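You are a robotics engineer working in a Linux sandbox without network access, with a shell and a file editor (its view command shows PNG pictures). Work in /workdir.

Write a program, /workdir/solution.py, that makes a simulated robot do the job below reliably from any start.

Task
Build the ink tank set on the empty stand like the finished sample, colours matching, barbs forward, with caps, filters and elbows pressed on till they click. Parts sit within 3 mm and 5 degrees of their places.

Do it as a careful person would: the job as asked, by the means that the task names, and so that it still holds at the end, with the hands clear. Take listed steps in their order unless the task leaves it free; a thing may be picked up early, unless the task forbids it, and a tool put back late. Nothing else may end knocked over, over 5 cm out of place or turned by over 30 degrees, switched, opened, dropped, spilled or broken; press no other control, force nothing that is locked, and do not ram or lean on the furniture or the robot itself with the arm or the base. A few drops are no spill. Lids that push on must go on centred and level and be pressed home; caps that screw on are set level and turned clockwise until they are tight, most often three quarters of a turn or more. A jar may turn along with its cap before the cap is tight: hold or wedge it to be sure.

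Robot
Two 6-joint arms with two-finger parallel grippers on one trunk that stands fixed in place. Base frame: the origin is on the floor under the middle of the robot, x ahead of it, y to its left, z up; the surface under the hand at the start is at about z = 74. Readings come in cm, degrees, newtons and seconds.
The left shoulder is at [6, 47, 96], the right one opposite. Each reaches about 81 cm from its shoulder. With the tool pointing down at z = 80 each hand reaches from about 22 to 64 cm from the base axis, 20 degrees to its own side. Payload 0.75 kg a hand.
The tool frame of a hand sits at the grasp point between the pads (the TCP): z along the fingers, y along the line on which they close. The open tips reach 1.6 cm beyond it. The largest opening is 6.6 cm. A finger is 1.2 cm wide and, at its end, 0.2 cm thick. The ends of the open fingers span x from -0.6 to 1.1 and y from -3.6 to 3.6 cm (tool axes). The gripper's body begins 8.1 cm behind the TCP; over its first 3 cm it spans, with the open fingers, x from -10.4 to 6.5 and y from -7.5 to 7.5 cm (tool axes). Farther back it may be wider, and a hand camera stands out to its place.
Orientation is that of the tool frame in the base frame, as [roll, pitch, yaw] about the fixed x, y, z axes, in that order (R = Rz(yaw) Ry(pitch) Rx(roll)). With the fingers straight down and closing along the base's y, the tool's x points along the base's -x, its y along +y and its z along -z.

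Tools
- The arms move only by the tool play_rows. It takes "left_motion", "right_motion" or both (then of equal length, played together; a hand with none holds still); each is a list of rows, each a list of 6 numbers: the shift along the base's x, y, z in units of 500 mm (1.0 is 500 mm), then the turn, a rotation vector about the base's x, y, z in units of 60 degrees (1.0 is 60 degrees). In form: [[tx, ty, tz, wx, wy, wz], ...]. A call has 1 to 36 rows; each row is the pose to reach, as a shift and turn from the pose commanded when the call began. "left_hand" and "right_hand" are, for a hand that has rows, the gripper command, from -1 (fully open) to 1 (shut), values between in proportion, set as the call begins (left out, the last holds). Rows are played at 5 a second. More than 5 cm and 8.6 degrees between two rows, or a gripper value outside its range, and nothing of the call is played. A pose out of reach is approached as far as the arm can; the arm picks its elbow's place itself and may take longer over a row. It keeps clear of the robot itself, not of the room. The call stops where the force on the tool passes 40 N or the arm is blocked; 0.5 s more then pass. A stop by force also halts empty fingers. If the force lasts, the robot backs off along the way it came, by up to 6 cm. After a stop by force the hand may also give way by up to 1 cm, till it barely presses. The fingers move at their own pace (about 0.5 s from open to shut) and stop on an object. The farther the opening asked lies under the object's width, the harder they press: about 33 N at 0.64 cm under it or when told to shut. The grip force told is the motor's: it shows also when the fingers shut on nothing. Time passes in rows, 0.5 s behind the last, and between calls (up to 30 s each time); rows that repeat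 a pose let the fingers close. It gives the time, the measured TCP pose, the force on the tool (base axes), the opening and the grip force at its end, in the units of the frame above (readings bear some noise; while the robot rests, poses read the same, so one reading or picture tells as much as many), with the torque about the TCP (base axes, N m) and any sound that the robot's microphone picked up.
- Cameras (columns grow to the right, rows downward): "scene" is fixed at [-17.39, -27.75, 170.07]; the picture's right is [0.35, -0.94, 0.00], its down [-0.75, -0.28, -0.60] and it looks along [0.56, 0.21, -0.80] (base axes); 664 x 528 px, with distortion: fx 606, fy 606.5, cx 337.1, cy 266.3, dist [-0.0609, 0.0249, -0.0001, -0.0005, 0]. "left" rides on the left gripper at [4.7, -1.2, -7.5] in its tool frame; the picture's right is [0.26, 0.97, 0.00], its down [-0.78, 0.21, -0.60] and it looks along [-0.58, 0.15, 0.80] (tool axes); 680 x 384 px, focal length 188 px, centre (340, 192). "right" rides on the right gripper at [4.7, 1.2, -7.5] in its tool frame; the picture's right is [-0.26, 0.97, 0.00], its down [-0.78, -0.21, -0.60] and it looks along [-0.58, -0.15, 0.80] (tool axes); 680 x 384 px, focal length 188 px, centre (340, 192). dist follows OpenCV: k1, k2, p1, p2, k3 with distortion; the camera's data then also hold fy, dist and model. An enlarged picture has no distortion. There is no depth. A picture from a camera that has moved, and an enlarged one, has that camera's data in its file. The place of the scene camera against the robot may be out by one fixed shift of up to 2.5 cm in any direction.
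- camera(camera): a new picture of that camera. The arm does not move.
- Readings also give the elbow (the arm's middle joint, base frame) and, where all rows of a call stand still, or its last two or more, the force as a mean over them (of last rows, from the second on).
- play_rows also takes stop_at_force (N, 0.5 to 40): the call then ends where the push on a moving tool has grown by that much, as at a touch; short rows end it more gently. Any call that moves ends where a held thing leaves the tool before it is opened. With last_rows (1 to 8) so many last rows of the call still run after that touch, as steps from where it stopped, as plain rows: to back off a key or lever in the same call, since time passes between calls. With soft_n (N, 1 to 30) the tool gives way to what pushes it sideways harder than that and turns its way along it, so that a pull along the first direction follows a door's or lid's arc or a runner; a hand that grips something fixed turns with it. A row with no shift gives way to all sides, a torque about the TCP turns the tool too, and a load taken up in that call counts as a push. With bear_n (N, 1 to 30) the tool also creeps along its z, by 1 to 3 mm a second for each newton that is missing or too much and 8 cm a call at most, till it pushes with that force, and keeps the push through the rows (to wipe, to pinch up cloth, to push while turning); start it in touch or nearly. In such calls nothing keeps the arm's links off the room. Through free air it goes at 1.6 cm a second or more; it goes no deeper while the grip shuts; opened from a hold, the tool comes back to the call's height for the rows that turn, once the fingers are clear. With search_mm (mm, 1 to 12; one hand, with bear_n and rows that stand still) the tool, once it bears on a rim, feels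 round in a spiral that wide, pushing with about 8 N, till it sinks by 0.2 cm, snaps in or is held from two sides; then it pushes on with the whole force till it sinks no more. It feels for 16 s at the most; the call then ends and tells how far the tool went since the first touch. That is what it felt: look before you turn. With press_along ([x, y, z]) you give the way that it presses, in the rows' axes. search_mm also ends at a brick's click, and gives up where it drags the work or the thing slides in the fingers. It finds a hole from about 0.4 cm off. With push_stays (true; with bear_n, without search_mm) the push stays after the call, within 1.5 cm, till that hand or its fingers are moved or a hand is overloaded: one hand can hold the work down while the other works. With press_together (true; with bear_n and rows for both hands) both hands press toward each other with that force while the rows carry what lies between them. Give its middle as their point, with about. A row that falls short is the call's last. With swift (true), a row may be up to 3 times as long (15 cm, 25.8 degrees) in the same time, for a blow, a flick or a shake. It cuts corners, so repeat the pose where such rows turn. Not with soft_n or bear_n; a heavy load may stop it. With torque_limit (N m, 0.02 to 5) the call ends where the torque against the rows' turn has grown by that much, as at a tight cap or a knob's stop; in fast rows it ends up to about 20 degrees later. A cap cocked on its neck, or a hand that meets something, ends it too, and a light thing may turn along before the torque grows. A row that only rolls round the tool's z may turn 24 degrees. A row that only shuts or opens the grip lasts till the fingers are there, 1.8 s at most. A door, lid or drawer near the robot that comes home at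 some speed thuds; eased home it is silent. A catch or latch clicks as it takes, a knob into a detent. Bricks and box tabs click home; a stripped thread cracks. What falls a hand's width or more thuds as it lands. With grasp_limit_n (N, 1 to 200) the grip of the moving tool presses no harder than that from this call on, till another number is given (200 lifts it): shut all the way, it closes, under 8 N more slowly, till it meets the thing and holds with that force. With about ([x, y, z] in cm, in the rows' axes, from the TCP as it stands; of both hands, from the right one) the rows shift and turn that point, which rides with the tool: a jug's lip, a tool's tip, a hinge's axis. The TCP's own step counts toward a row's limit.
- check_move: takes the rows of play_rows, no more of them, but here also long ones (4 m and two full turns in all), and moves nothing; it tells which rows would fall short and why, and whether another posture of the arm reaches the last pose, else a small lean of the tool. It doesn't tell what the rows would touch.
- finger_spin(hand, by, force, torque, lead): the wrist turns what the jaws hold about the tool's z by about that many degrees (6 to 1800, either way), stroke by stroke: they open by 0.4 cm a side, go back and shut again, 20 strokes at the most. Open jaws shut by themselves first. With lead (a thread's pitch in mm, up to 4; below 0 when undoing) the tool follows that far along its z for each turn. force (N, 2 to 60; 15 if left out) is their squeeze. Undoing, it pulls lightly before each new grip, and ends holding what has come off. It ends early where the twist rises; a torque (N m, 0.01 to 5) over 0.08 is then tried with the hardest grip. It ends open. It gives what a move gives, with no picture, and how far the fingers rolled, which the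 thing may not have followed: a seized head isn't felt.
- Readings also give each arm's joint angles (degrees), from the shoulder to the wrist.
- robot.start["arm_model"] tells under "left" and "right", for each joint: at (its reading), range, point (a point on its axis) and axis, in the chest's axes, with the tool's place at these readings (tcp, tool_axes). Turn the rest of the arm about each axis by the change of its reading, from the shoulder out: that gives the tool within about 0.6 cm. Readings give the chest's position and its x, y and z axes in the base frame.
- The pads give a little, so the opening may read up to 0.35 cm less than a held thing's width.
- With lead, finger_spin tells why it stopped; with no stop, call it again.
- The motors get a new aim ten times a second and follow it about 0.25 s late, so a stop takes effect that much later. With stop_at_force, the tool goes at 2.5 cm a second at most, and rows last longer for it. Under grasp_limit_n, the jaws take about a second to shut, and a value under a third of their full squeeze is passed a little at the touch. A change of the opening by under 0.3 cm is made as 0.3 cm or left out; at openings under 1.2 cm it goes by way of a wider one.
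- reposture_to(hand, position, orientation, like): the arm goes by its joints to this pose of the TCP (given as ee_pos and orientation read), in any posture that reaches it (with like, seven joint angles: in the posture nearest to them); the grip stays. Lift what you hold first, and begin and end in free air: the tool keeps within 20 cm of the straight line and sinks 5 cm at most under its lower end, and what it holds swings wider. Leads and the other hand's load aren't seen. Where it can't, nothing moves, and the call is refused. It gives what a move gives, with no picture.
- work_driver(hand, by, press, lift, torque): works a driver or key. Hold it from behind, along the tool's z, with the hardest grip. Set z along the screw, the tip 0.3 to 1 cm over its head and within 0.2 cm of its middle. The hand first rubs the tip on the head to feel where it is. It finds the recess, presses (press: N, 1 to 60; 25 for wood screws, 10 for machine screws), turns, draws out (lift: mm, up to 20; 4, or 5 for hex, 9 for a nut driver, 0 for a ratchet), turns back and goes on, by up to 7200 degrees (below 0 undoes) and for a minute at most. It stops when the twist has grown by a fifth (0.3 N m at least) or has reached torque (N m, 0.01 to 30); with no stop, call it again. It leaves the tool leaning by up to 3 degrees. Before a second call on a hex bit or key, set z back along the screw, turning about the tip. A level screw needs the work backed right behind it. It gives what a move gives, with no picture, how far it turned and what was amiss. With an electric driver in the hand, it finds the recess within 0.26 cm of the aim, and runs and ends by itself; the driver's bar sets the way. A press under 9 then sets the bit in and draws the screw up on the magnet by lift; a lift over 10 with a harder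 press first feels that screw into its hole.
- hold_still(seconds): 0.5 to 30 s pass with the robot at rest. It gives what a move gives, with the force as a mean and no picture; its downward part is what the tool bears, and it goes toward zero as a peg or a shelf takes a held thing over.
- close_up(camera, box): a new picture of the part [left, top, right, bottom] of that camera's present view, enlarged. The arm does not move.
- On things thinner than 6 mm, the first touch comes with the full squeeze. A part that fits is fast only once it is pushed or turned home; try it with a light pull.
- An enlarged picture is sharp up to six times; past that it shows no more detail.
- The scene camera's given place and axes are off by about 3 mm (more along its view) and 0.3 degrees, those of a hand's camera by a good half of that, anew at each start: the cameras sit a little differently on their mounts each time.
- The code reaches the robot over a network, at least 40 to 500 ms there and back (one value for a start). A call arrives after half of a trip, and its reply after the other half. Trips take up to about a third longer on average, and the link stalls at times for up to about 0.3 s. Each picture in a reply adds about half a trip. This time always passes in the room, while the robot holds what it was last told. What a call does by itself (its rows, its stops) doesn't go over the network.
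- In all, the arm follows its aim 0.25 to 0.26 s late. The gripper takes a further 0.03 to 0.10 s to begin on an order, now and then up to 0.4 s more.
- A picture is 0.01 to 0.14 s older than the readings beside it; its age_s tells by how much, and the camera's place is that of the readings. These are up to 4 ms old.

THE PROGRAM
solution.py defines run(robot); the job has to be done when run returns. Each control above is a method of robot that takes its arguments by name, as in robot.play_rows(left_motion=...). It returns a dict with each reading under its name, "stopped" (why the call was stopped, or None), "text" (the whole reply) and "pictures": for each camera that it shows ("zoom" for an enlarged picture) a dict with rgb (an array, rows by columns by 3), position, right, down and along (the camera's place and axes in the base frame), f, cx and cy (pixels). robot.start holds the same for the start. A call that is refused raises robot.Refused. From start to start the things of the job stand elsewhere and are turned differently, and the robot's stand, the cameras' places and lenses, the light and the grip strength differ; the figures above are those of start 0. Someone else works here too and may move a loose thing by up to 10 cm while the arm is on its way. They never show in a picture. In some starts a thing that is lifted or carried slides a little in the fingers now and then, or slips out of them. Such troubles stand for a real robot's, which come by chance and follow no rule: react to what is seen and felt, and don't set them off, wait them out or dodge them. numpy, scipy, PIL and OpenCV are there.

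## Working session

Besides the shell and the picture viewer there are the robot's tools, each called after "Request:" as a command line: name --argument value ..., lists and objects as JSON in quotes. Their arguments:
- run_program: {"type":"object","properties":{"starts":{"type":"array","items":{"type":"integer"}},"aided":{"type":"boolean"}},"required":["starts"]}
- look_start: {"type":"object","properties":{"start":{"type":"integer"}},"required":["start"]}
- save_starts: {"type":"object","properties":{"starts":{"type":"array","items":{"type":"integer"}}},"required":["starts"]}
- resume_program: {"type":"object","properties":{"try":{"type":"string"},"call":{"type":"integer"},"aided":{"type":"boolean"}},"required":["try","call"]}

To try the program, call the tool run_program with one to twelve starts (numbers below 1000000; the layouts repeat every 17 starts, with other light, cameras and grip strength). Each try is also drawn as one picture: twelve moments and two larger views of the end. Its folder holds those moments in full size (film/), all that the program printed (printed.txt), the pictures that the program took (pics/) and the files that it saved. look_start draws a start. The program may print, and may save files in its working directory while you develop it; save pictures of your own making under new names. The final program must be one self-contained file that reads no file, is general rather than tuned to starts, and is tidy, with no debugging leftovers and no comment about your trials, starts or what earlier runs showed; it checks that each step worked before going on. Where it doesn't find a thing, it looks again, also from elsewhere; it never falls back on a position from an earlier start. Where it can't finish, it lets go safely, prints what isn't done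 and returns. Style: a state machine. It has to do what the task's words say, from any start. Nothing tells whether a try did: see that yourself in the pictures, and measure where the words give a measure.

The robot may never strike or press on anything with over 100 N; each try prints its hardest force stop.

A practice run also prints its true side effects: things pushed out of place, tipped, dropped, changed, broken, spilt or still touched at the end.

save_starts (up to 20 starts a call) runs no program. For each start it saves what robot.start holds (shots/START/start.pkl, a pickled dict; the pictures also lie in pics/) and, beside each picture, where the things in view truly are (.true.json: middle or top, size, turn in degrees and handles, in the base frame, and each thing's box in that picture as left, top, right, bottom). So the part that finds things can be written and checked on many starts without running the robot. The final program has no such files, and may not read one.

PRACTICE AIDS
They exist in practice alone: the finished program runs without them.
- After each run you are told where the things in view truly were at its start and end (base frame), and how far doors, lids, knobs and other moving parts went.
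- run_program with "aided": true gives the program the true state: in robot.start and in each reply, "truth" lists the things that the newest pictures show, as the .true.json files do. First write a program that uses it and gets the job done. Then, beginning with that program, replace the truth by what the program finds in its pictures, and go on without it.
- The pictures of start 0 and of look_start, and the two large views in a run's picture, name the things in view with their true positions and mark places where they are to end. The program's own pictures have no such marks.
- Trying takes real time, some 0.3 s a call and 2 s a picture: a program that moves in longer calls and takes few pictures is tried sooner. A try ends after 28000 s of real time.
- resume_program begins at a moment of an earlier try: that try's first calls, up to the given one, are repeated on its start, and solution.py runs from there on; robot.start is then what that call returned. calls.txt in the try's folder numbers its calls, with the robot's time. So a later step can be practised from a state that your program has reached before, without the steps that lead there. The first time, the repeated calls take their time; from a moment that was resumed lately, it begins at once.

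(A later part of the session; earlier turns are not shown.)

```bash
cd /workdir && cat src/k_plan.py src/m_main.py; cat spy.py ed.py
```

```text
# ----------------------------------------------------------------------------
# Planning. The stand is so far out that the hands must lean to reach it, and a
# hand cannot lean every way. So a part is often set down on the way, turned or
# stood up, and taken anew by the same hand or by the other.
# ----------------------------------------------------------------------------

MOVE_COST = 2.5
SPARE_GAPS = (1.4, 0.9, 0.5)  # by how much the fingers open beyond the part's width


class Move:
    """One hand's move of a part from the pose start to the pose end, with the gaps to open to."""

    def __init__(self, arm, grasp, width, start, end, gaps, final):
        self.arm, self.grasp, self.width, self.start, self.end = arm, grasp, width, start, end
        (self.start_gap, self.end_gap), self.final = gaps, final


def free_spots(bench, part, cloud):
    """Poses in which the part may be put down in between."""
    kind, here = part.kind, bench.pose_of(part)
    rests = kind.rests if tilt_of(here) > 25 else kind.rests[:1]
    spots = apply(bench.room, np.stack(grid((-20, -16.5, -13, -9.5), np.arange(-22, 43, 4), 0), 1))
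    middle = apply(here, kind.shape.middle)
    spots = spots[(abs(spots[:, 1]) < 19) | (abs(spots[:, 1] - middle[1]) < 7)]
    low = cloud[cloud[:, 2] < TABLE + 12]
    poses = []
    for spot, (k, rest) in itertools.product(spots, enumerate(rests)):
        near = low[norm(low[:, :2] - spot[:2], axis=1) < kind.shape.radius + 3]
        for yaw in (0,) if kind.is_round and k == 0 else range(0, 360, 30):
            T = standing(*spot, yaw) @ shift(*-apply(rest, kind.shape.middle)[:2]) @ rest
            on_table = apply(inv(bench.room) @ T, kind.shape.box())[:, 0].min() > -24
            if on_table and kind.shape.nearest(apply(inv(T), near)) > 1.6:
                poses.append(T)
    return poses


def posture_costs(arms, tools):
    """For each tool pose and each arm, how awkward it is."""
    costs = np.full(tools.shape[:-2] + (len(arms),), np.inf)
    down = tools[..., 2, 2] < -np.cos(63 * DEG)
    lean = ((180 - tilt_of(tools[down])) / 55) ** 2
    costs[down] = np.stack([3 * strain(arm.joints(tools[down])) + lean for arm in arms], 1)
    return costs


def finger_room(tool, width, cloud, own):
    """The cost of a grasp's tightness, and the gap to open to."""
    best = np.inf, 0
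    for k, spare in enumerate(SPARE_GAPS):
        gap, floor = min(width + spare, WIDEST), own[:, 2].min()
        to_fingers, to_hand = clearances(tool, gap, cloud, floor)
        if to_hand > 0.6 and min(to_fingers, *clearances(tool, gap, own, floor)) > 0.1:
            best = min(best, (0.7 * k + 8 * max(0.4 - to_fingers, 0) + 1.5 * max(2 - to_hand, 0), gap))
    return best


def way_up(arm, shape, T, grasp, cloud):
    """The cost of lifting a shape from T, where the arm has to draw it in as it goes up."""
    lifted = arm.tool(arm.raised(T @ grasp, np.arange(0, 12, 1.5))) @ inv(grasp)
    if not np.isfinite(lifted).all():
        return np.inf
    gaps = [shape.nearest(apply(inv(L), cloud)) for L in lifted if norm((L - T)[:2, 3]) > 0.2]
    return 30 * max(1 - min(gaps, default=1), 0)


def approach(bench, slot):
    """The shift from a slot to where its part waits, clear of the neighbours, while the camera looks."""
    aside = {TANK: (0, np.sign(slot.T[1, 3])), ELBOW: (-0.5, 0)}.get(slot.kind, (0, 0))
    return shift(*bench.stand[:3, :3] @ (*aside, slot.kind.entry + 2.0))


def plan_move(bench, part, slot, regrip=False):
    """The first move of the cheapest way of the part to its slot, or None if there is none."""
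    kind, cloud, arms = part.kind, bench.cloud(but=part), bench.arms
    poses = np.array([bench.pose_of(part), bench.stand @ slot.T] + free_spots(bench, part, cloud))[:, None] @ kind.spins
    grasps, widths, extra = kind.grasps, kind.widths, kind.costs
    if part.holder:
        grasps, widths, extra = np.r_[[inv(part.T)], grasps], np.r_[part.holder.gap + 0.1, widths], np.r_[0, extra]
    cost = posture_costs(arms, poses[:, :, None] @ grasps) + extra[:, None] / 2  # by place, spin, grasp, arm
    cost[1] += 30 * np.maximum(grasps[:, 2, :1] + 0.3, 0) ** 2  # from straight above, the part would hide its seat
    gaps = {}
    if part.holder:
        held = 0, 0, 0, arms.index(part.holder)
        cost[0], cost[held], gaps[held] = np.inf, 0, 0
        cost[1, :, 0] += np.inf if regrip else 0
    while True:
        least = cost.min(1).reshape(len(poses), -1)  # by place and hold
        remaining = np.where(np.arange(len(poses)) == 1, 0, np.inf)
        for _ in range(5):
            onward = (least[1:] + remaining[1:, None]).min(0) + MOVE_COST
            remaining = np.minimum(remaining, (least + onward).min(1))
        if np.isinf(remaining[0]):
            return None
        stops, place = [], 0
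        while place != 1:
            hold = np.argmin(least[place] + onward)
            grasp, arm = divmod(hold, len(arms))
            for place in (place, 1 + np.argmin(least[1:, hold] + remaining[1:])):
                stops.append((place, np.argmin(cost[place, :, grasp, arm]), grasp, arm))
        unchecked = set(stops) - set(gaps)
        if not unchecked:
            break
        for stop in unchecked:
            T, grasp = poses[stop[:2]], stop[2]
            tightness, gaps[stop] = finger_room(T @ grasps[grasp], widths[grasp], cloud, apply(T, kind.shape.surface))
            T = approach(bench, slot) @ T if stop[0] == 1 else T
            cost[stop] += tightness + way_up(arms[stop[3]], kind.shape, T, grasps[grasp], cloud)
    say("  plan", slot, f"{remaining[0]:.1f}", len(gaps), *[f"{'>' if k % 2 else '| ' + arms[s[3]].side[0] + str(widths[s[2]].round(1))} {poses[s[:2]][:2, 3].round()} h{wrap(heading((poses[s[:2]] @ grasps[s[2]])[:3, 1]) - 90):.0f} l{180 - tilt_of(poses[s[:2]] @ grasps[s[2]]):.0f} c{cost[s]:.1f}" for k, s in enumerate(stops)])  #D
    first, second = stops[:2]
    return Move(arms[first[3]], grasps[first[2]], widths[first[2]], poses[first[:2]], poses[second[:2]],
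                (gaps[first], gaps[second]), second[0] == 1)


# ----------------------------------------------------------------------------
# The state machine. Each state is a method that returns the next one.
# ----------------------------------------------------------------------------

class Builder:
    PATIENCE = 10  # setbacks at one slot before giving up
    STRIPS = (45, 33, 21, 9, -3, -15, -38, -27, -48)
    SLANTS = (20, 35, 5)

    def __init__(self, robot):
        self.bench = Bench(robot)
        self.slots, self.setbacks = [], collections.Counter()
        self.slot = self.part = self.move = self.arm = self.seat = None
        self.regrip = False  # whether the part in the hand has to be put down and taken anew
        self.lost_at = 0.0   # the strip where a part was last seen

    def run(self, state=None):
        state = state or self.calibrate
        while state:
            checkpoint(self, state)  #D
            try:
                state = state()
            except Interrupted as reason:
                state = self.setback(reason, self.recover)

    def setback(self, reason, state):
        say("SETBACK", self.slot, reason)  #D
        self.setbacks[self.slot] += 1
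        return state if self.setbacks[self.slot] < self.PATIENCE else None

    def lose(self, part):
        self.lost_at = (inv(self.bench.room) @ self.bench.pose_of(part))[1, 3]
        self.bench.parts.remove(part)

    def calibrate(self):
        bench = self.bench
        calibration, votes = Calibration(bench.arms), collections.Counter()
        for arm, side in zip(bench.arms[::-1], (-1, 1)):
            bench.go(arm, gripping((38, side * 8, 98), -side * 15, 20), WIDEST)
            view = arm.picture(apply(shift(52, 0, TABLE), STAND.box((12, 12, 0))))
            fit = search_stand(bench, arm, view, (53, 0))
            find_mount(arm)
            if bench.stand is None:
                calibration.new_place(arm.camera() @ fit.T)
            calibration.add(arm, view, fit)
            used = [arm.q]
            for reach in (3, 2, 1.5, 1.2, 1.2):
                bench.stand = bench.room = calibration.stand()
                bench.others = [(shape, bench.room) for shape in FIXTURES + [TANK_ZONE]]
                tools = np.array(bench.viewpoints(arm, apply(bench.stand, STAND.middle), (25, 30, 38), (5, 15, 25, 35)))
                novelty = norm((arm.joints(tools)[:, None] - used) * (2, 1, 1, 1, 1, 0.5), axis=2).min(1)
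                bench.go(arm, tools[np.argmax(novelty)], WIDEST)
                used.append(arm.q)
                view, fit = stand_fit(bench, arm, reach)
                say("  stand", round(fit.score, 2), fit.count, step_between(bench.stand, arm.camera() @ fit.T) / [.1, .1, .1, DEG, DEG, DEG])  #D
                if fit.score > 0.5:
                    calibration.add(arm, view, fit)
                    votes.update((colour_of(view, PEG, fit.T @ shift(PEG_X, y)), y) for y in POCKETS_Y)
        bench.stand = bench.room = calibration.stand()
        self.slots = all_slots(max(itertools.permutations(COLOURS),
                                   key=lambda order: sum(votes[pair] for pair in zip(order, POCKETS_Y))))
        return self.survey

    def survey(self):
        bench = self.bench
        for y in self.STRIPS:
            scan(bench, y, self.SLANTS[0])
        bench.others = [(shape, bench.room) for shape in FIXTURES] + [(TRUNK, pose())]
        say("PARTS", len(bench.parts), sorted(f"{p.colour[:3]} {p.kind.name}" for p in bench.parts))  #D
        return self.choose

    def candidates(self):
        return [part for part in self.bench.parts if not part.slot and self.slot.takes(part)]

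    def choose(self):
        bench = self.bench
        self.slot = next((slot for slot in self.slots if slot not in bench.filled()), None)
        if self.slot is None:
            return self.finish
        if not self.candidates():
            return self.search
        self.part = min(self.candidates(), key=lambda part: norm(part.T[:3, 3] - apply(bench.stand, (-15, 0, 0))))
        return self.locate

    def search(self):
        """Look for a part for the slot, from where one was last seen outward, and from several sides."""
        for k, slant in enumerate(np.roll(self.SLANTS, 1 - self.setbacks[self.slot])):
            strips = np.unique(np.clip(self.lost_at + 4 * k + np.arange(-110, 111, 11), -49, 47))
            for y in sorted(strips, key=lambda y: abs(y - self.lost_at)):
                scan(self.bench, y, slant)
                if self.candidates():
                    return self.choose
        return None

    def locate(self):
        """Plan the part's next move, hover over it and see that it is there."""
        bench, part = self.bench, self.part
        move = self.move = plan_move(bench, part, self.slot)
        if move is None:
            self.lose(part)
            return self.setback("no way to grip it", self.choose)
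        arm, tool = move.arm, move.start @ move.grasp
        self.arm, self.regrip = arm, False
        clear = apply(part.T, part.shape.vertices)[:, 2].max() - apply(tool, FINGERTIP)[2]
        bench.go(arm, arm.tool(arm.raised(tool, np.array([clear + 2.5]))[0]), move.start_gap)
        for board in bench.parts:
            if board.kind is BOARD and board.shape.nearest(apply(inv(board.T) @ part.T, part.shape.vertices)) < 2:
                see_loose(bench, arm, board, 0.8)
        self.lose(part)
        part = recognise(bench, arm, SMALL if part.kind in SMALL else [part.kind], apply(part.T, part.shape.box(1.2)))
        if part is None or not self.slot.takes(part):
            return self.setback("it is not where it was", self.choose)
        self.part, part.T = part, part.kind.spun_like(part.T, move.start)
        change = step_between(move.start, part.T)
        say("  change", change / [.1, .1, .1, DEG, DEG, DEG])  #D
        if norm(change[:2]) > 1 or norm(change[3:]) > 10 * DEG:
            return self.setback("it lies otherwise", self.locate)
        return self.grip

    def grip(self):
        bench, part, arm, move = self.bench, self.part, self.arm, self.move
        clear = apply(part.T, part.shape.vertices)[:, 2].max() - apply(part.T @ move.grasp, FINGERTIP)[2]
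        arm.line(shift(z=clear + 0.6) @ part.T @ move.grasp)
        if not see_loose(bench, arm, part, 0.5):
            return self.setback("it is not where it was", self.locate)
        tool = part.T @ move.grasp
        arm.follow(arm.joints(shift(z=np.linspace(clear + 0.3, 0, 5)) @ tool), 0.3)
        for _ in range(2):
            if norm(apply(tool - arm.tool(), FINGERTIP)) > 0.15:
                arm.line(tool, 0.3)
        say("  at grasp", step_between(tool, arm.tool()) / [.1, .1, .1, DEG, DEG, DEG])  #D
        part.holder, part.T = arm, inv(arm.tool()) @ part.T
        arm.play([arm.q], **arm.opening(0))
        say("  gap", arm.gap, move.width)  #D
        arm.rise(1.5, 0.3)
        return self.check_hold

    def check_hold(self):
        """See whether, and how, the hand holds the part."""
        bench, part, arm = self.bench, self.part, self.arm
        if arm.gap < 0.2:
            self.lose(part)
            return self.setback("the hand is empty", self.choose)
        if not see_held(bench, part):
            self.regrip = True
            return self.setback("the hold is unclear", self.carry)
        return self.carry

    def carry(self):
        bench, part, arm = self.bench, self.part, self.arm
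        move = plan_move(bench, part, self.slot, self.regrip)
        if move is None:
            part.T, self.regrip = inv(self.move.grasp), True
            return self.setback("there is no way on with this hold", self.carry)
        self.move = move
        bench.go(arm, (approach(bench, self.slot) if move.final else shift(z=2.0)) @ move.end @ inv(part.T))
        return self.align if move.final else self.set_down

    def slid(self):
        """Whether the part no longer sits in the fingers as its move was planned."""
        change = step_between(self.move.grasp, inv(self.part.T))
        return norm(change[:3]) > 0.3 or norm(change[3:]) > 6 * DEG

    def set_down(self):
        bench, part, arm = self.bench, self.part, self.arm
        if not self.regrip and (not see_held(bench, part) or self.slid()):
            return self.setback("it has moved in the fingers", self.check_hold)
        arm.line(shift(z=0.4) @ self.move.end @ inv(part.T), 0.3)
        top = bench.pose_of(part)[2, 3]
        for depth in np.arange(0.5, 3, 0.5):
            arm.sink(part.T[:3, 3], 0.5, 2, restart=depth == 0.5)
            say("  lower", depth, top - bench.pose_of(part)[2, 3], arm.force)  #D
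            if top - bench.pose_of(part)[2, 3] < depth - 0.45:
                break
        return self.release

    def align(self):
        """Bring the part to just over its seat."""
        bench, part, arm = self.bench, self.part, self.arm
        for _ in range(3):
            if not see_held(bench, part) or self.slid():
                return self.setback("it has moved in the fingers", self.check_hold)
            seat = see_seat(bench, arm, self.slot)
            if seat is None:
                return self.setback("the stand is not where it was", None)
            self.seat = part.kind.spun_like(seat, self.move.end)
            miss = step_between(bench.pose_of(part), self.seat)
            if norm(miss[:2]) < 0.4 and norm(miss[3:]) < 2 * DEG:
                break
            arm.line(self.seat @ shift(z=part.kind.entry + 1.8) @ inv(part.T))
        point, mouth = part.T[:3, 3], self.seat @ shift(z=part.kind.entry)
        arm.line(arm.tool(arm.joints(mouth @ inv(part.T)) - arm.swing(point, 0.6)), 0.3)
        arm.play([arm.q])
        arm.settle(point, mouth[:3, 3])
        say("  over", rel(self))  #D
        return self.insert

    def height(self):
        """How far the part is above its seat, by the arm's readings."""
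        return (inv(self.seat) @ self.bench.pose_of(self.part))[2, 3]

    def insert(self):
        part, arm = self.part, self.arm
        point, entry = part.T[:3, 3], part.kind.entry
        arm.clicked = False
        arm.sink(point, self.height() - entry + 0.7, 5)
        say("  sunk", rel(self))  #D
        if self.height() > entry - 0.3:
            arm.sink(point, 0.5, 3, restart=False)
            say("  sunk", rel(self))  #D
        if self.height() > entry - 0.3:
            snap(self, "rim")  #D
            arm.feel(point, 0.25, 2)
            say("  felt", rel(self))  #D
        if self.height() > entry - 0.3:
            return self.setback("it does not go in", self.back_off)
        if self.height() > 0.5:
            arm.line(shift(z=-self.height()) @ arm.tool(), 0.15)
            say("  lowered", rel(self))  #D
        return self.press

    def press(self):
        part, arm = self.part, self.arm
        for force in (12, 18, 24, 30) if part.kind.clicks else (5,):
            arm.push(part.T[:3, 3], -force * EZ)
            say("  pushed", force, rel(self))  #D
            if arm.clicked:
                break
        if arm.clicked if part.kind.clicks else self.height() < 0.25:
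            return self.release
        snap(self, "pressed")  #D
        return self.setback("it does not go home", self.back_off)

    def back_off(self):
        self.arm.play(np.linspace(self.arm.aim, self.arm.q, 3)[1:])
        self.arm.rise(self.part.kind.entry + 2.0 - self.height(), 0.2)
        return self.align

    def release(self):
        bench, part, arm = self.bench, self.part, self.arm
        arm.play(np.linspace(arm.aim, arm.q, 3)[1:])
        part.holder, part.T = None, bench.pose_of(part)
        arm.play([arm.q], **arm.opening(self.move.end_gap))
        arm.rise(apply(part.T, part.shape.vertices)[:, 2].max() - apply(arm.tool(), FINGERTIP)[2] + 1.5, 0.3)
        return self.inspect

    def inspect(self):
        bench, part, arm = self.bench, self.part, self.arm
        seen = see_loose(bench, arm, part, 0.6)
        if self.move.final:
            T, part.slot, part.T = part.T, self.slot, self.slot.T
            seat = see_seat(bench, arm, self.slot)
            say("  PLACED", self.slot, seen, seat is not None and step_between(seat, part.kind.spun_like(T, seat)) / [.1, .1, .1, DEG, DEG, DEG])  #D
        return self.choose

    def recover(self):
        """After a move that was cut short, get clear and see what the hand holds."""
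        self.arm.rise(1.5, 0.3)
        return self.check_hold if self.bench.load_of(self.arm) else self.choose

    def finish(self):
        self.bench.park()


def run(robot):
    Builder(robot).run()

# ---- dev only ----
import pickle, time, os, traceback, base64, zlib
np.set_printoptions(precision=2,suppress=True,linewidth=200)
KINDS={k.name:k for k in(TANK,PLATE,CAP,FILTER,ELBOW,BOARD)}
class Spy:
    def __init__(s,robot):
        s.robot=robot; s.start=robot.start; s.Refused=robot.Refused; s.tag=None; s.log=[('start',{'tag':None},s.strip(robot.start))]; s.n=0; s.t=robot.start.get('time',0); s.truth=robot.start.get('truth')
    def strip(s,r):
        q={k:v for k,v in r.items() if k!='pictures'}
        q['pictures']={c:{k:v for k,v in p.items() if k!='rgb'} for c,p in r.get('pictures',{}).items()}
        return q
    def __getattr__(s,name):
        if name.startswith('__'): raise AttributeError(name)
        def call(**kw):
            r=getattr(s.robot,name)(**kw); s.n+=1; s.t=r.get('time',s.t); s.truth=r.get('truth',s.truth)
            s.log.append((name,dict(kw,tag=s.tag),s.strip(r))); t=extra(r['text'])
            if name not in('close_up','camera') and t.strip(' |'): say('   TEXT',t[:300])
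            return r
        return call
    def save(s): pickle.dump(s.log,open('log.pkl','wb'))
def draw(view,items,screens=(),text='',gain=1.0):
    im=np.clip(255*(view.rgb[:,:,::-1]/255)**0.7*gain,0,255).astype(np.uint8).copy()
    for k,(sh,T) in enumerate(items):
        P,_=edges_in_sight(sh,T,screens)
        for u,v in np.round(view.pixels(P)).astype(int):
            if 0<=u<im.shape[1] and 0<=v<im.shape[0]: im[v,u]=[(0,255,0),(255,0,255),(0,255,255)][k%3]
    cv2.putText(im,text,(4,16),0,0.55,(0,0,0),3,cv2.LINE_AA); cv2.putText(im,text,(4,16),0,0.55,(0,255,255),1,cv2.LINE_AA)
    return im
def truth_pose(t):
    kind=[k for k in('plate','tank','cap','filter','elbow') if k in t['name']][0]
    return kind,shift(*t['centre'])@turn('z',t['yaw']+90)@shift(*-KINDS[kind].shape.middle)
def extra(t): return ' | '.join(l for l in t.split('\n') if not l.startswith(('left','right','chest','time','stops so far')))
def named():
    N=dict({k:v.shape for k,v in KINDS.items()},ZONE=TANK_ZONE,STAND=STAND,TRUNK=TRUNK,**{f'F{i}':f for i,f in enumerate(FIXTURES)}); N.update({'K'+k.name:k for k in KINDS.values()}); return N
class Pk(pickle.Pickler):
    def persistent_id(s,o):
        if isinstance(o,Spy): return 'spy'
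        if isinstance(o,(Shape,Kind)):
            for k,v in named().items():
                if v is o: return k
            if len(o.solids)>40: return 'sample'
def dump(o,name):
    import io
    b=io.BytesIO(); Pk(b).dump(o); open(name,'wb').write(base64.b64encode(zlib.compress(b.getvalue())))
def undump(text,spy):
    import io
    class U(pickle.Unpickler):
        def persistent_load(s,k): return spy if k=='spy' else FIXTURES[-1] if k=='sample' else named()[k]
        def find_class(s,m,n): return globals()[n] if m=='devmod' else super().find_class(m,n)
    return U(io.BytesIO(zlib.decompress(base64.b64decode(text)))).load()
import sys,types
def register():
    m=sys.modules['devmod']=types.ModuleType('devmod')
    for k,v in list(globals().items()):
        if isinstance(v,type) and v.__module__==Spy.__module__ and v is not Spy: v.__module__='devmod'; setattr(m,k,v)
SPY=None; SHOW=True
def say(*a): print(f'[{SPY.n if SPY else 0}]',*a,file=open('say.txt','a'))
def sub(f,*pairs):
    s=open(f).read()
    for a,b in zip(pairs[::2],pairs[1::2]):
        assert s.count(a)==1,(f,a,s.count(a)); s=s.replace(a,b)
    open(f,'w').write(s)
def between(f,a,b,new):
    s=open(f).read(); assert s.count(a)==1,(f,a,s.count(a)); i=s.index(a); j=s.index(b,i+1) if b else len(s); open(f,'w').write(s[:i]+new+s[j:])
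```

Request:
run_program --starts '[19,22,23,18]' --aided true

```text
start 19: the program ran to its end; ended at 1011 s after 521 calls; force stops 0; side effects: ts filter black is still touched; picture: runs/021_start19/film.png
truly, at the start (base frame, cm): tank cover plate middle [36.5, 18.7, 75.1], turned -26.0 degrees; black square tank middle [28.5, 38.4, 78.8], turned -26.0 degrees; blue square tank middle [40.2, 29.6, 78.8], turned 49.0 degrees; red square tank middle [36.4, 5.7, 78.8], turned 64.0 degrees; yellow square tank middle [48.0, 47.4, 78.8], turned 77.0 degrees; black filler cap middle [42.4, -12.2, 74.8], turned 20.0 degrees; white disc filter middle [36.1, -11.4, 75.3], turned -9.0 degrees; black outlet elbow middle [39.7, -30.3, 75.6], turned 44.0 degrees; blue filler cap middle [26.1, -44.8, 74.8], turned -21.0 degrees; white disc filter middle [36.7, -5.6, 75.3], turned -129.0 degrees; blue outlet elbow middle [49.7, -36.6, 75.6], turned 123.0 degrees; red filler cap middle [28.9, -31.6, 74.8], turned 50.0 degrees; white disc filter middle [47.4, -22.6, 75.3], turned 99.0 degrees; red outlet elbow middle [34.2, -18.6, 75.0], turned 105.0 degrees; yellow filler cap middle [29.9, -43.2, 74.8], turned -89.0 degrees; white disc filter middle [48.0, -18.8, 75.3], turned 64.0 degrees
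truly, at the end (base frame, cm): tank cover plate middle [50.2, 3.2, 83.8], turned -90.0 degrees; black square tank middle [50.1, 9.2, 79.4], turned -91.0 degrees; blue square tank middle [50.2, 5.2, 79.4], turned -91.0 degrees; red square tank middle [50.2, 1.2, 79.4], turned -90.0 degrees; yellow square tank middle [50.1, -2.8, 79.4], turned -91.0 degrees; black filler cap middle [42.4, -12.2, 74.8], turned 20.0 degrees; white disc filter middle [51.8, 5.1, 84.9], turned 79.0 degrees; black outlet elbow middle [39.7, -30.3, 75.6], turned 44.0 degrees; blue filler cap middle [49.0, 5.1, 84.4], turned 38.0 degrees; white disc filter middle [51.6, 1.2, 84.7], turned -102.0 degrees; blue outlet elbow middle [49.7, -36.6, 75.6], turned 123.0 degrees; red filler cap middle [48.8, 1.2, 84.3], turned -179.0 degrees; white disc filter middle [47.4, -22.6, 75.3], turned 99.0 degrees; red outlet elbow middle [45.1, 1.3, 76.4], turned -93.0 degrees; yellow filler cap middle [29.9, -43.2, 74.8], turned -89.0 degrees; white disc filter middle [48.0, -18.8, 75.3], turned 64.0 degrees

start 22: the program ran to its end; ended at 1009 s after 496 calls; force stops 0; side effects: none; picture: runs/021_start22/film.png
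truly, at the start (base frame, cm): tank cover plate middle [45.1, 5.6, 75.1], turned -82.0 degrees; black square tank middle [50.4, 44.3, 78.8], turned 17.0 degrees; blue square tank middle [52.4, 30.3, 78.8], turned 137.0 degrees; red square tank middle [43.5, 30.2, 78.8], turned -128.0 degrees; yellow square tank middle [52.6, 21.0, 78.8], turned -71.0 degrees; black filler cap middle [42.9, -19.5, 74.8], turned 138.0 degrees; white disc filter middle [38.1, -39.2, 75.3], turned 19.0 degrees; black outlet elbow middle [60.4, -44.5, 75.0], turned 53.0 degrees; blue filler cap middle [43.3, -43.8, 75.4], turned -38.0 degrees; white disc filter middle [38.6, -29.1, 75.3], turned 166.0 degrees; blue outlet elbow middle [51.9, -36.2, 75.6], turned -28.0 degrees; red filler cap middle [50.0, -22.4, 74.8], turned -25.0 degrees; white disc filter middle [60.6, -37.8, 75.3], turned -125.0 degrees; red outlet elbow middle [38.1, -25.5, 75.0], turned 81.0 degrees; yellow filler cap middle [54.3, -12.2, 74.8], turned -94.0 degrees; white disc filter middle [53.2, -47.5, 75.3], turned 108.0 degrees
truly, at the end (base frame, cm): tank cover plate middle [60.4, 3.1, 83.7], turned -90.0 degrees; black square tank middle [60.5, 9.0, 79.4], turned -90.0 degrees; blue square tank middle [60.5, 5.0, 79.4], turned -90.0 degrees; red square tank middle [60.5, 1.0, 79.4], turned -90.0 degrees; yellow square tank middle [60.5, -3.0, 79.4], turned -90.0 degrees; black filler cap middle [42.9, -19.5, 74.8], turned 138.0 degrees; white disc filter middle [40.8, -3.0, 75.3], turned 124.0 degrees; black outlet elbow middle [60.4, -44.5, 75.0], turned 53.0 degrees; blue filler cap middle [43.3, -43.8, 75.4], turned -38.0 degrees; white disc filter middle [41.0, 0.7, 75.3], turned 43.0 degrees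; blue outlet elbow middle [51.9, -36.2, 75.6], turned -28.0 degrees; red filler cap middle [59.1, 1.0, 84.3], turned 65.0 degrees; white disc filter middle [40.5, 0.9, 77.4], turned -177.0 degrees; red outlet elbow middle [38.1, -25.5, 75.0], turned 81.0 degrees; yellow filler cap middle [54.3, -12.2, 74.8], turned -94.0 degrees; white disc filter middle [41.1, -3.0, 77.4], turned 110.0 degrees

start 23: the program ran to its end; ended at 1011 s after 502 calls; force stops 0; side effects: none; picture: runs/021_start23/film.png
truly, at the start (base frame, cm): tank cover plate middle [32.1, -4.8, 75.1], turned -93.0 degrees; black square tank middle [25.9, 26.4, 78.8], turned -97.0 degrees; blue square tank middle [37.7, 41.7, 78.8], turned 146.0 degrees; red square tank middle [29.1, 9.3, 78.8], turned 13.0 degrees; yellow square tank middle [38.0, 25.6, 78.8], turned 105.0 degrees; black filler cap middle [27.5, -16.4, 74.8], turned 171.0 degrees; white disc filter middle [44.4, -24.3, 75.3], turned 82.0 degrees; black outlet elbow middle [35.6, -20.2, 75.0], turned -140.0 degrees; blue filler cap middle [38.0, -43.2, 75.4], turned 47.0 degrees; white disc filter middle [43.9, -38.3, 75.3], turned -160.0 degrees; blue outlet elbow middle [21.9, -25.2, 75.0], turned 144.0 degrees; red filler cap middle [31.8, -16.0, 74.8], turned -171.0 degrees; white disc filter middle [45.8, -45.7, 75.3], turned 132.0 degrees; red outlet elbow middle [22.4, -36.2, 75.0], turned 167.0 degrees; yellow filler cap middle [41.7, -10.4, 74.8], turned -147.0 degrees; white disc filter middle [24.0, -21.1, 75.3], turned 6.0 degrees
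truly, at the end (base frame, cm): tank cover plate middle [45.2, 2.7, 83.7], turned -91.0 degrees; black square tank middle [45.4, 8.7, 79.4], turned -91.0 degrees; blue square tank middle [45.3, 4.7, 79.4], turned -91.0 degrees; red square tank middle [45.3, 0.7, 79.4], turned -91.0 degrees; yellow square tank middle [45.2, -3.3, 79.4], turned -91.0 degrees; black filler cap middle [27.5, -16.4, 74.8], turned 171.0 degrees; white disc filter middle [44.4, -24.3, 75.3], turned 82.0 degrees; black outlet elbow middle [35.6, -20.2, 75.0], turned -140.0 degrees; blue filler cap middle [38.0, -43.2, 75.4], turned 47.0 degrees; white disc filter middle [43.9, -38.3, 75.3], turned -160.0 degrees; red filler cap middle [43.9, 0.7, 84.3], turned 114.0 degrees; white disc filter middle [45.8, -45.7, 75.3], turned 132.0 degrees; red outlet elbow middle [22.4, -36.2, 75.0], turned 167.0 degrees; yellow filler cap middle [41.7, -10.4, 74.8], turned -147.0 degrees; white disc filter middle [46.7, 0.7, 84.7], turned -146.0 degrees; yellow outlet elbow middle [27.1, -45.7, 74.6], turned -55.0 degrees

start 18: the program ran to its end; ended at 869 s after 455 calls; force stops 0; side effects: none; picture: runs/021_start18/film.png
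truly, at the start (base frame, cm): tank cover plate middle [39.1, -0.5, 75.1], turned 17.0 degrees; black square tank middle [39.6, 27.6, 78.8], turned 147.0 degrees; blue square tank middle [42.0, 46.3, 78.8], turned -50.0 degrees; red square tank middle [55.1, 38.4, 78.8], turned -66.0 degrees; yellow square tank middle [40.3, 10.6, 78.8], turned 159.0 degrees; black filler cap middle [37.6, -16.7, 74.8], turned 158.0 degrees; white disc filter middle [39.6, -22.0, 75.3], turned 27.0 degrees; black outlet elbow middle [54.4, -45.9, 75.0], turned -179.0 degrees; blue filler cap middle [36.8, -32.0, 75.4], turned 9.0 degrees; white disc filter middle [42.1, -15.3, 75.3], turned -134.0 degrees; blue outlet elbow middle [50.8, -10.1, 75.0], turned -86.0 degrees; red filler cap middle [31.0, -16.1, 74.8], turned 45.0 degrees; white disc filter middle [52.9, -13.6, 75.3], turned -58.0 degrees; red outlet elbow middle [37.2, -9.1, 75.0], turned -36.0 degrees; yellow filler cap middle [51.7, -17.5, 74.8], turned 121.0 degrees; white disc filter middle [43.5, -10.4, 75.3], turned 48.0 degrees
truly, at the end (base frame, cm): tank cover plate middle [39.1, -0.5, 75.1], turned 17.0 degrees; black square tank middle [39.6, 27.6, 78.8], turned 147.0 degrees; blue square tank middle [42.0, 46.3, 78.8], turned -50.0 degrees; red square tank middle [55.1, 38.4, 78.8], turned -66.0 degrees; yellow square tank middle [40.3, 10.6, 78.8], turned 159.0 degrees; black filler cap middle [37.6, -16.7, 74.8], turned 158.0 degrees; white disc filter middle [39.6, -22.0, 75.3], turned 27.0 degrees; black outlet elbow middle [54.4, -45.9, 75.0], turned -179.0 degrees; blue filler cap middle [36.8, -32.0, 75.4], turned 9.0 degrees; white disc filter middle [42.1, -15.3, 75.3], turned -134.0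 degrees; blue outlet elbow middle [50.8, -10.1, 75.0], turned -86.0 degrees; red filler cap middle [31.0, -16.1, 74.8], turned 45.0 degrees; white disc filter middle [52.9, -13.6, 75.3], turned -58.0 degrees; red outlet elbow middle [37.2, -9.1, 75.0], turned -36.0 degrees; yellow filler cap middle [51.7, -17.5, 74.8], turned 121.0 degrees; white disc filter middle [43.5, -10.4, 75.3], turned 48.0 degrees
```

```bash
cd /workdir; cat runs/021_start19/say.txt | cut -c1-190 | grep -v "^\[[0-9]*\]   see " | head -230
```

```text
[0] CALIBRATE  t=0 cpu=1
[9]   stand 0.87 965 [-7.54  8.46  0.45 -0.68  3.2   0.92]
[11]   stand 0.9 1162 [ 0.99 -0.33  1.02 -0.24 -0.11  0.02]
[13]   stand 0.92 1156 [-1.08  0.3   1.23  0.11 -0.4   0.36]
[15]   stand 0.89 1133 [ 0.74  1.09 -0.82  0.2   0.05  0.2 ]
[17]   stand 0.89 1164 [ 0.05  0.27  0.74 -0.13 -0.11 -0.13]
[26]   stand 0.86 976 [ 6.57  2.49  1.98 -0.38 -0.4   0.52]
[28]   stand 0.9 1162 [ 1.15 -0.23  1.79  0.17 -0.06  0.16]
[30]   stand 0.88 1162 [ 0.79 -0.38  0.12 -0.26  0.03 -0.24]
[32]   stand 0.91 1166 [ 0.41  0.05 -0.73  0.21 -0.05  0.12]
[34]   stand 0.86 1182 [ 0.65 -0.44  0.06 -0.16 -0.37 -0.02]
[34] <LAMBDA>  t=68 cpu=15
[48]   id [-15.7 -17.1   0.4] grey peg board 0.46 t0; grey peg board 0.46 t0;
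[49]   id [-28.5 -16.6   0.5] grey plate 0.49 t0; grey plate 0.48 t0;
[50]   id [-8.6 -5.2  2.4] white tank 0.26 t89; white tank 0.26 t90;
[51]   id [-17.9 -19.2   0.4] grey peg board 0.48 t1; grey peg board 0.48 t1;
[52]   id [ -3.8 -11.2   5. ] black tank 0.46 t3; black tank 0.45 t3;
[53]   id [  7.6 -17.6   1.7] grey peg board 0.31 t2; grey peg board 0.31 t2;
[54]   id [-4.9 -6.2  1.6] grey plate 0.44 t1; grey plate 0.41 t1;
[55]   id [-16.4 -21.6   0.7] red elbow 0.87 t0; red elbow 0.62 t0;
[56]   id [-25.9 -19.9   0.9] black cap 0.65 t90; black elbow 0.54 t90;
[57]   id [-14.1  -8.4   0.6] white filter 0.82 t1; white filter 0.48 t90;
[58]   id [-14.6 -14.2   0.6] white filter 0.81 t1; black elbow 0.43 t90;
[59]   id [-16.6 -22.3   0.9] red elbow 0.45 t180; black cap 0.40 t90;
[60]   id [ -8.3 -15.4   0.9] black cap 0.94 t0; black cap 0.77 t180;
[61]   id [-13.4 -15.8   1. ] black cap 0.51 t90; white cap 0.41 t179;
[62]   id [ -2.7 -21.8   0.8] white filter 0.78 t0; white filter 0.39 t90;
[63]   id [-10.5 -24.7   0.7] yellow elbow 0.86 t0; yellow elbow 0.60 t0;
[64]   id [ -3.3 -25.6   0.8] white filter 0.74 t0; white filter 0.38 t90;
[65]   id [ -1.7 -10.    1.2] white filter 0.50 t0; white filter 0.45 t90;
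[68]   id [-17.6 -39.1   0.8] grey peg board 0.44 t1; grey peg board 0.44 t1;
[69]   id [-28.3 -33.9   0.8] grey plate 0.50 t0; grey plate 0.45 t0;
[70]   id [ -8.2 -39.7   0.6] grey peg board 0.80 t1; grey peg board 0.80 t1;
[71]   id [ -8.2 -27.    1.1] grey plate 0.38 t0; grey plate 0.32 t0;
[72]   id [-11.8 -46.9   3.2] white tank 0.32 t90; white tank 0.31 t91;
[73]   id [-12.8 -40.3   1.2] grey plate 0.48 t0; grey plate 0.48 t0;
[74]   id [ -5.7 -35.5   2.9] black tank 0.44 t91; black tank 0.43 t90;
[75]   id [-11.2 -38.3   5.8] black tank 0.40 t1; white tank 0.26 t90;
[76]   id [ -5.6 -35.6   2.6] black tank 0.44 t90; black tank 0.41 t91;
[77]   id [ -5.6 -35.7   3.3] black tank 0.43 t91; black tank 0.37 t1;
[78]   id [ -5.7 -35.4   2.3] black tank 0.44 t90; black tank 0.42 t91;
[79]   id [-20.4 -46.2   0.9] yellow cap 0.87 t0; yellow cap 0.71 t180;
[80]   id [-21.4 -34.8   0.9] red cap 0.89 t0; red cap 0.72 t180;
[81]   id [ -0.8 -39.5   1.1] blue elbow 0.91 t0; blue elbow 0.71 t0;
[82]   id [-10.8 -33.4   1.4] black elbow 0.87 t0; black elbow 0.63 t90;
[83]   id [-10.1 -48.4   1.8] white filter 0.48 t90; white filter 0.38 t0;
[84]   id [ -8.  -42.3   2. ] white filter 0.40 t0; white filter 0.37 t90;
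[85]   id [ -7.6 -37.6   1.4] white filter 0.37 t90; white filter 0.36 t0;
[86]   id [-10.9 -33.7   1.7] black elbow 0.52 t0; black elbow 0.44 t180;
[87]   id [ -5.9 -48.9   1.6] white filter 0.45 t91; white filter 0.38 t0;
[88]   id [-12.5 -42.1   1.9] white filter 0.37 t0; white filter 0.35 t90;
[89]   id [-13.4 -47.1   1.8] white filter 0.46 t89; white filter 0.39 t0;
[90]   id [ -1.8 -41.4   1.6] blue elbow 0.43 t180; white filter 0.43 t0;
[91]   id [ -7.5 -34.3   1.9] white filter 0.39 t0; white filter 0.37 t90;
[92]   id [ -1.7 -39.4   1.4] blue elbow 0.65 t0; blue elbow 0.59 t0;
[93]   id [-10.1 -35.2   1.6] black elbow 0.49 t1; white filter 0.45 t0;
[94]   id [ -1.2 -33.7   1.6] white filter 0.36 t90; white filter 0.35 t0;
[97]   id [-13.9 -22.3   4.9] black tank 0.41 t1; black tank 0.33 t90;
[98]   id [ -7.5 -33.4   2.3] black tank 0.43 t90; white tank 0.26 t90;
[99]   id [-17.5 -22.1   1. ] red elbow 0.57 t0; red elbow 0.49 t90;
[100]   id [  7.1 -25.3   0.9] white filter 0.44 t90; white filter 0.40 t0;
[101]   id [-11.  -33.5   1.5] black elbow 0.69 t1; black elbow 0.58 t179;
[102]   id [ -9.2 -34.5   1.4] white filter 0.42 t90; white filter 0.35 t0;
[103]   id [-10.5 -24.8   0.8] yellow elbow 0.86 t0; yellow elbow 0.63 t0;
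[104]   id [ -1.  -33.2   1.6] white filter 0.34 t90; white filter 0.33 t0;
[105]   id [-12.3 -32.    1.9] white filter 0.32 t0; black elbow 0.32 t0;
[106]   id [ -1.1 -32.8   1.9] white filter 0.34 t0; white filter 0.33 t90;
[107]   id [-10.6 -33.9   1.6] black elbow 0.45 t0; black cap 0.40 t0;
[108]   id [-11.1 -33.3   1.4] black cap 0.30 t0; black elbow 0.28 t180;
[111]   id [-19.6 -52.2   2.4] black tank 0.57 t90; black tank 0.50 t1;
[112]   id [ -4.5 -51.2   0.9] grey plate 0.57 t0; grey plate 0.56 t0;
[113]   id [  7.8 -55.8   3.9] black tank 0.60 t89; black tank 0.58 t89;
[114]   id [  1.4 -45.9   1.2] grey plate 0.46 t0; grey plate 0.45 t0;
[115]   id [-16.7 -51.2   1.1] grey plate 0.56 t0; grey plate 0.56 t0;
[116]   id [-10.1 -51.1   1.3] grey plate 0.55 t0; grey plate 0.55 t0;
[117]   id [ -9.7 -46.3   1.8] grey plate 0.38 t0; grey plate 0.38 t0;
[118]   id [-23.9 -47.9   1. ] blue cap 0.87 t0; blue cap 0.72 t180;
[119]   id [ -3.2 -49.9   1.5] white filter 0.44 t90; white filter 0.42 t0;
[120]   id [  7.6 -53.2   1. ] black elbow 0.57 t90; black elbow 0.57 t90;
[121]   id [ -0.7 -40.1   1.1] blue elbow 0.55 t0; blue elbow 0.52 t0;
[122]   id [-15.5 -47.6   1.4] white filter 0.46 t91; white filter 0.42 t0;
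[123]   id [ -9.8 -48.4   1.4] white filter 0.44 t90; white filter 0.41 t0;
[124]   id [ -8.6 -42.8   1.9] white filter 0.38 t0; white filter 0.37 t90;
[124] PARTS 17 ['bla cap', 'bla cap', 'bla elbow', 'bla elbow', 'blu cap', 'blu elbow', 'blu elbow', 'gre peg board', 'red cap', 'red elbow', 'whi filter', 'whi filter', 'whi filter', 'whi f
[124] CHOOSE  t=236 cpu=158
[124] SEARCH red tank t=236 cpu=158
[127]   id [-14.2   2.7   4.6] red tank 0.90 t1; white tank 0.44 t1;
[128]   id [-13.7   3.    5. ] red tank 0.53 t1; white tank 0.28 t0;
[129]   id [-11.9  -0.5   0.7] white filter 0.35 t90; white filter 0.33 t0;
[129] CHOOSE red tank t=272 cpu=166
[129] LOCATE red tank t=272 cpu=166
[129]   plan red tank 4.3 12 | l1.0 [36.  6.] h79 l21 c0.9 > [50.  1.] h-75 l20 c0.9
[132]   id [-14.1   2.7   4.8] red tank 0.92 t0; black tank 0.71 t0;
[132]   change [ 0.45 -0.59  2.09 -0.44  0.22  0.12]
[132] GRIP red tank t=292 cpu=168
[136]   at grasp [-0.77  0.39 -0.67  0.07  0.24  0.09]
[137]   gap 0.9 0.97
[138] CHECK_HOLD red tank t=301 cpu=169
[139] CARRY red tank t=301 cpu=169
[139]   plan red tank 2.6 2 | l1.0 [36.  6.] h80 l20 c0.0 > [50.  1.] h-75 l20 c0.1
[140] ALIGN red tank t=310 cpu=170
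[149]   settle 0.1 2.1 0.2
[149]   over [ 0.5 -0.5 22.8 -0.2 -0.7 -0.3] F[ 3.6 -4.5 -1.5]
[149] INSERT red tank t=321 cpu=170
[150]   sunk [ 0.5 -0.7 21.4 -0.1 -0.6 -0.3] F[ 1.8 -1.1  0. ]
[151]   sunk [-0.5  0.5 18.4  0.  -0.3 -0.3] F[-1.1  0.6  0.5]
[153]    TEXT the left tool went since the first touch: [-0.26, 0.25, -0.03]
[153]   felt [-6.   6.2 -1.1  0.2  0.4 -0.8] F[-4.5  3.9  0.7]
[153] PRESS red tank t=343 cpu=171
[154]   pushed 5 [-4.2  4.8 -1.4  0.1 -0.4 -0.5] F[ 4.3 -3.2  2.9]
[154] RELEASE red tank t=345 cpu=171
[157] INSPECT red tank t=350 cpu=171
[159]   PLACED red tank True [ 2.01 -2.25  0.12 -1.41 -1.31  0.43]
[159] CHOOSE red tank t=350 cpu=171
[159] SEARCH blue tank t=350 cpu=171
[163]   id [-3.3  3.   1.5] red tank 0.50 t90; black tank 0.48 t90;
[164]   id [-8.2 10.5  0.7] white filter 0.49 t91; white filter 0.40 t0;
[167]   id [-1.  -5.7  4.6] red tank 0.46 t2; white tank 0.38 t90;
[168]   id [-1.2 -6.3  4.9] black tank 0.55 t1; black tank 0.55 t90;
[169]   id [ 0.2 -9.6  1.1] white filter 0.54 t90; white filter 0.53 t0;
[170]   id [ 6.6 -9.9  0.6] white filter 0.45 t90; white filter 0.37 t0;
[174]   id [-14.1  15.7   1.2] grey plate 0.92 t0; grey plate 0.72 t0;
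[175]   id [-26.2  10.    0.7] black cap 0.57 t90; black elbow 0.42 t90;
[176]   id [-4.  19.8  0.9] white filter 0.32 t90; white filter 0.21 t0;
[180]   id [  7.5 -25.1   1. ] white filter 0.38 t90; white filter 0.38 t0;
[181]   id [-14.5 -14.5   1. ] white filter 0.82 t0; black elbow 0.47 t0;
[182]   id [ -9.8 -25.7   1. ] yellow elbow 0.32 t0; yellow cap 0.31 t90;
[183]   id [ -3.1 -25.9   0.6] white filter 0.74 t0; white cap 0.37 t180;
[184]   id [ -2.4 -22.    0.9] white filter 0.36 t90; white cap 0.36 t0;
[188]   id [-10.4  26.6   4.6] blue tank 0.81 t0; black tank 0.57 t0;
[189]   id [-22.8  33.7   0.7] black elbow 0.52 t90; black cap 0.47 t90;
[190]   id [-20.9  32.5   1.1] black elbow 0.37 t0; black elbow 0.31 t0;
[191]   id [-4.  19.9  0.8] white filter 0.22 t90; white elbow 0.15 t0;
[191] CHOOSE blue tank t=425 cpu=211
[191] LOCATE blue tank t=425 cpu=211
[191]   plan blue tank 4.1 18 | l5.2 [40. 30.] h49 l15 c0.1 > [50.  5.] h-91 l15 c1.5
[193]   id [-10.4  26.6   4.7] blue tank 0.93 t0; black tank 0.70 t0;
[193]   change [ 0.59 -0.31  1.03 -0.3  -0.3  -0.34]
[193] GRIP blue tank t=442 cpu=214
[196]   at grasp [-0.74  0.47 -0.67 -0.31  0.19  0.08]
[197]   gap 5.14 5.2
[198] CHECK_HOLD blue tank t=451 cpu=214
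[199] CARRY blue tank t=451 cpu=214
[199]   plan blue tank 4.0 2 | l5.2 [40. 30.] h49 l15 c0.0 > [50.  5.] h-91 l15 c1.5
[200] ALIGN blue tank t=459 cpu=215
[211]   settle 1.1 1.2 0.9 2.6 0.3
[211]   over [ 1.9 -1.4 28.6 -0.5 -0.7 -0.3] F[ 2.7 -2.3 -0.7]
[211] INSERT blue tank t=473 cpu=216
[212]   sunk [-0.8  0.7 19.6 -0.1  0.  -0. ] F[-4.9  4.7  2.4]
[213]   sunk [-1.4  1.3 13.3  0.2  0.3  0. ] F[-2.2  2.3  0.7]
[214]   lowered [-1.2  0.9  1.4  0.   0.1  0.1] F[ 1.5 -0.8  0.6]
[214] PRESS blue tank t=479 cpu=216
[215]   pushed 5 [-1.3  1.1 -1.  -0.1  0.1  0.1] F[ 5.6 -3.8  3.2]
[215] RELEASE blue tank t=481 cpu=216
[218] INSPECT blue tank t=486 cpu=216
[220]   PLACED blue tank True [ 0.81 -2.21 -0.09 -1.42 -0.54  0.54]
[220] CHOOSE blue tank t=486 cpu=216
[220] SEARCH yellow tank t=486 cpu=216
[223]   id [-23.3  32.7   0.7] black cap 0.55 t90; black elbow 0.40 t0;
[224]   id [-20.8  32.4   1.1] black elbow 0.39 t0; black elbow 0.38 t0;
[227]   id [-26.1  11.2   0.9] black cap 0.56 t90; black elbow 0.43 t90;
[230]   id [-2.7 44.3  4.6] yellow tank 0.81 t0; yellow tank 0.81 t0;
[231]   id [-22.2  35.2   4.6] black tank 0.83 t0; black tank 0.42 t89;
[232]   id [ 8.1 30.2  0.9] white filter 0.38 t89; white cap 0.32 t89;
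[233]   id [-21.7  32.3   1.1] black elbow 0.39 t0; black elbow 0.20 t180;
[234]   id [ 4.7 39.7  0.8] black cap 0.41 t90; black cap 0.37 t0;
[234] CHOOSE yellow tank t=501 cpu=229
[234] LOCATE yellow tank t=501 cpu=229
[234]   plan yellow tank 4.4 12 | l1.0 [48. 47.] h108 l25 c1.0 > [50. -3.] h-61 l25 c1.0
[236]   id [-2.7 44.3  4.7] yellow tank 0.90 t0; black tank 0.68 t0;
[236]   change [-0.78 -0.13  1.24 -0.24 -0.14 -0.5 ]
[236] GRIP yellow tank t=519 cpu=231
[239]   at grasp [-0.62  0.28  0.78 -0.01  0.17  0.25]
[240]   gap 0.91 0.97
[241] CHECK_HOLD yellow tank t=527 cpu=231
[242] CARRY yellow tank t=527 cpu=232
[242]   plan yellow tank 2.7 2 | l1.0 [47. 47.] h108 l25 c0.0 > [50. -3.] h-60 l25 c0.2
[244] ALIGN yellow tank t=537 cpu=232
[254]   settle 0.7 1.2 1.2 0.5
[254]   over [ 0.9 -0.6 23.2 -0.4 -0.6 -0.2] F[ 3.1 -3.1 -3.1]
[254] INSERT yellow tank t=550 cpu=233
[255]   sunk [ 0.7  0.3 22.7 -0.2 -0.6 -0.1] F[ 1.7 -2.3  0.5]
[256]   sunk [-2.   2.2 15.7  0.2 -0.  -0.2] F[-4.9  5.4 -1.5]
[257]   lowered [-2.4  3.1  2.8  0.1 -0.2 -0.2] F[ 1.7 -1.7  0.4]
[257] PRESS yellow tank t=556 cpu=233
[258]   pushed 5 [-3.5  4.6 -0.2  0.1  0.  -0.2] F[ 1.1 -0.3  4.3]
[258] RELEASE yellow tank t=558 cpu=233
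[261] INSPECT yellow tank t=562 cpu=233
[263]   PLACED yellow tank True [ 1.44 -1.09  0.6  -0.78 -1.04  0.05]
[263] CHOOSE yellow tank t=562 cpu=234
[263] LOCATE black tank t=562 cpu=234
[263]   plan black tank 4.2 28 | l1.0 [28. 38.] h94 l15 c0.8 > [50.  9.] h29 l15 c0.9
[265]   id [-22.2  35.3   4.7] black tank 0.93 t0; black tank 0.73 t0;
[265]   change [ 0.66  0.11  1.19 -0.28 -0.17  0.19]
[265] GRIP black tank t=571 cpu=237
[268]   at grasp [ 0.97  0.08 -0.59  0.   -0.08  0.18]
[269]   gap 0.91 0.97
[270] CHECK_HOLD black tank t=579 cpu=237
[271] CARRY black tank t=579 cpu=237
[271]   plan black tank 2.6 2 | l1.0 [28. 38.] h94 l15 c0.0 > [50.  9.] h29 l15 c0.1
[272] ALIGN black tank t=586 cpu=239
[283]   settle 0.7 1.3 1.1 0.9 0.3
[283]   over [ 0.7 -0.9 26.1 -0.6 -0.3  0.4] F[ 3.2 -4.4 -1.8]
[283] INSERT black tank t=601 cpu=240
[284]   sunk [-0.7  1.3 17.5 -0.  -0.   0.5] F[-0.5  0.7  0.7]
[285]   lowered [-0.6  1.3  1.4 -0.3 -0.3  0.5] F[ 1.  -0.7  1.9]
[285] PRESS black tank t=605 cpu=240
[286]   pushed 5 [ 0.1  0.7 -0.  -0.3 -0.6  0.5] F[ 6.1 -7.2  7. ]
[286] RELEASE black tank t=607 cpu=240
[289] INSPECT black tank t=611 cpu=240
[291]   PLACED black tank True [ 0.47 -1.03  2.61 -0.26 -0.9   2.14]
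[291] CHOOSE black tank t=611 cpu=240
[291] LOCATE grey plate t=611 cpu=240
[291]   plan grey plate 4.2 12 | l2.2 [36. 19.] h64 l25 c0.5 > [50.  3.] h-1 l25 c1.3
[293]   id [-14.1  15.7   1.2] grey plate 0.95 t0; grey plate 0.72 t0;
[293]   change [ 0.74 -0.1  -0.14 -0.35  0.24 -0.11]
[293] GRIP grey plate t=616 cpu=241
[297]   at grasp [-1.08  0.8   0.4   0.25 -0.02 -0.08]
[298]   gap 2.09 2.24
[299] CHECK_HOLD grey plate t=625 cpu=241
[300] CARRY grey plate t=625 cpu=241
[300]   plan grey plate 3.2 2 | l2.2 [36. 19.] h64 l25 c0.0 > [50.  3.] h-1 l25 c0.7
[301] ALIGN grey plate t=630 cpu=241
[302] SETBACK grey plate it has moved in the fingers
[302] CHECK_HOLD grey plate t=630 cpu=242
[303] CARRY grey plate t=630 cpu=242
[303]   plan grey plate 2.7 2 | l2.2 [50.  3.] h-1 l23 c0.0 > [50.  3.] h-1 l25 c0.2
[304] ALIGN grey plate t=632 cpu=242
[312]   settle 2.6 1.2 0.9 1.0 0.6
[312]   over [ 1.2 -0.4 23.2 -0.5 -0.5 -0.4] F[ 1.6 -1.  -0.7]
```

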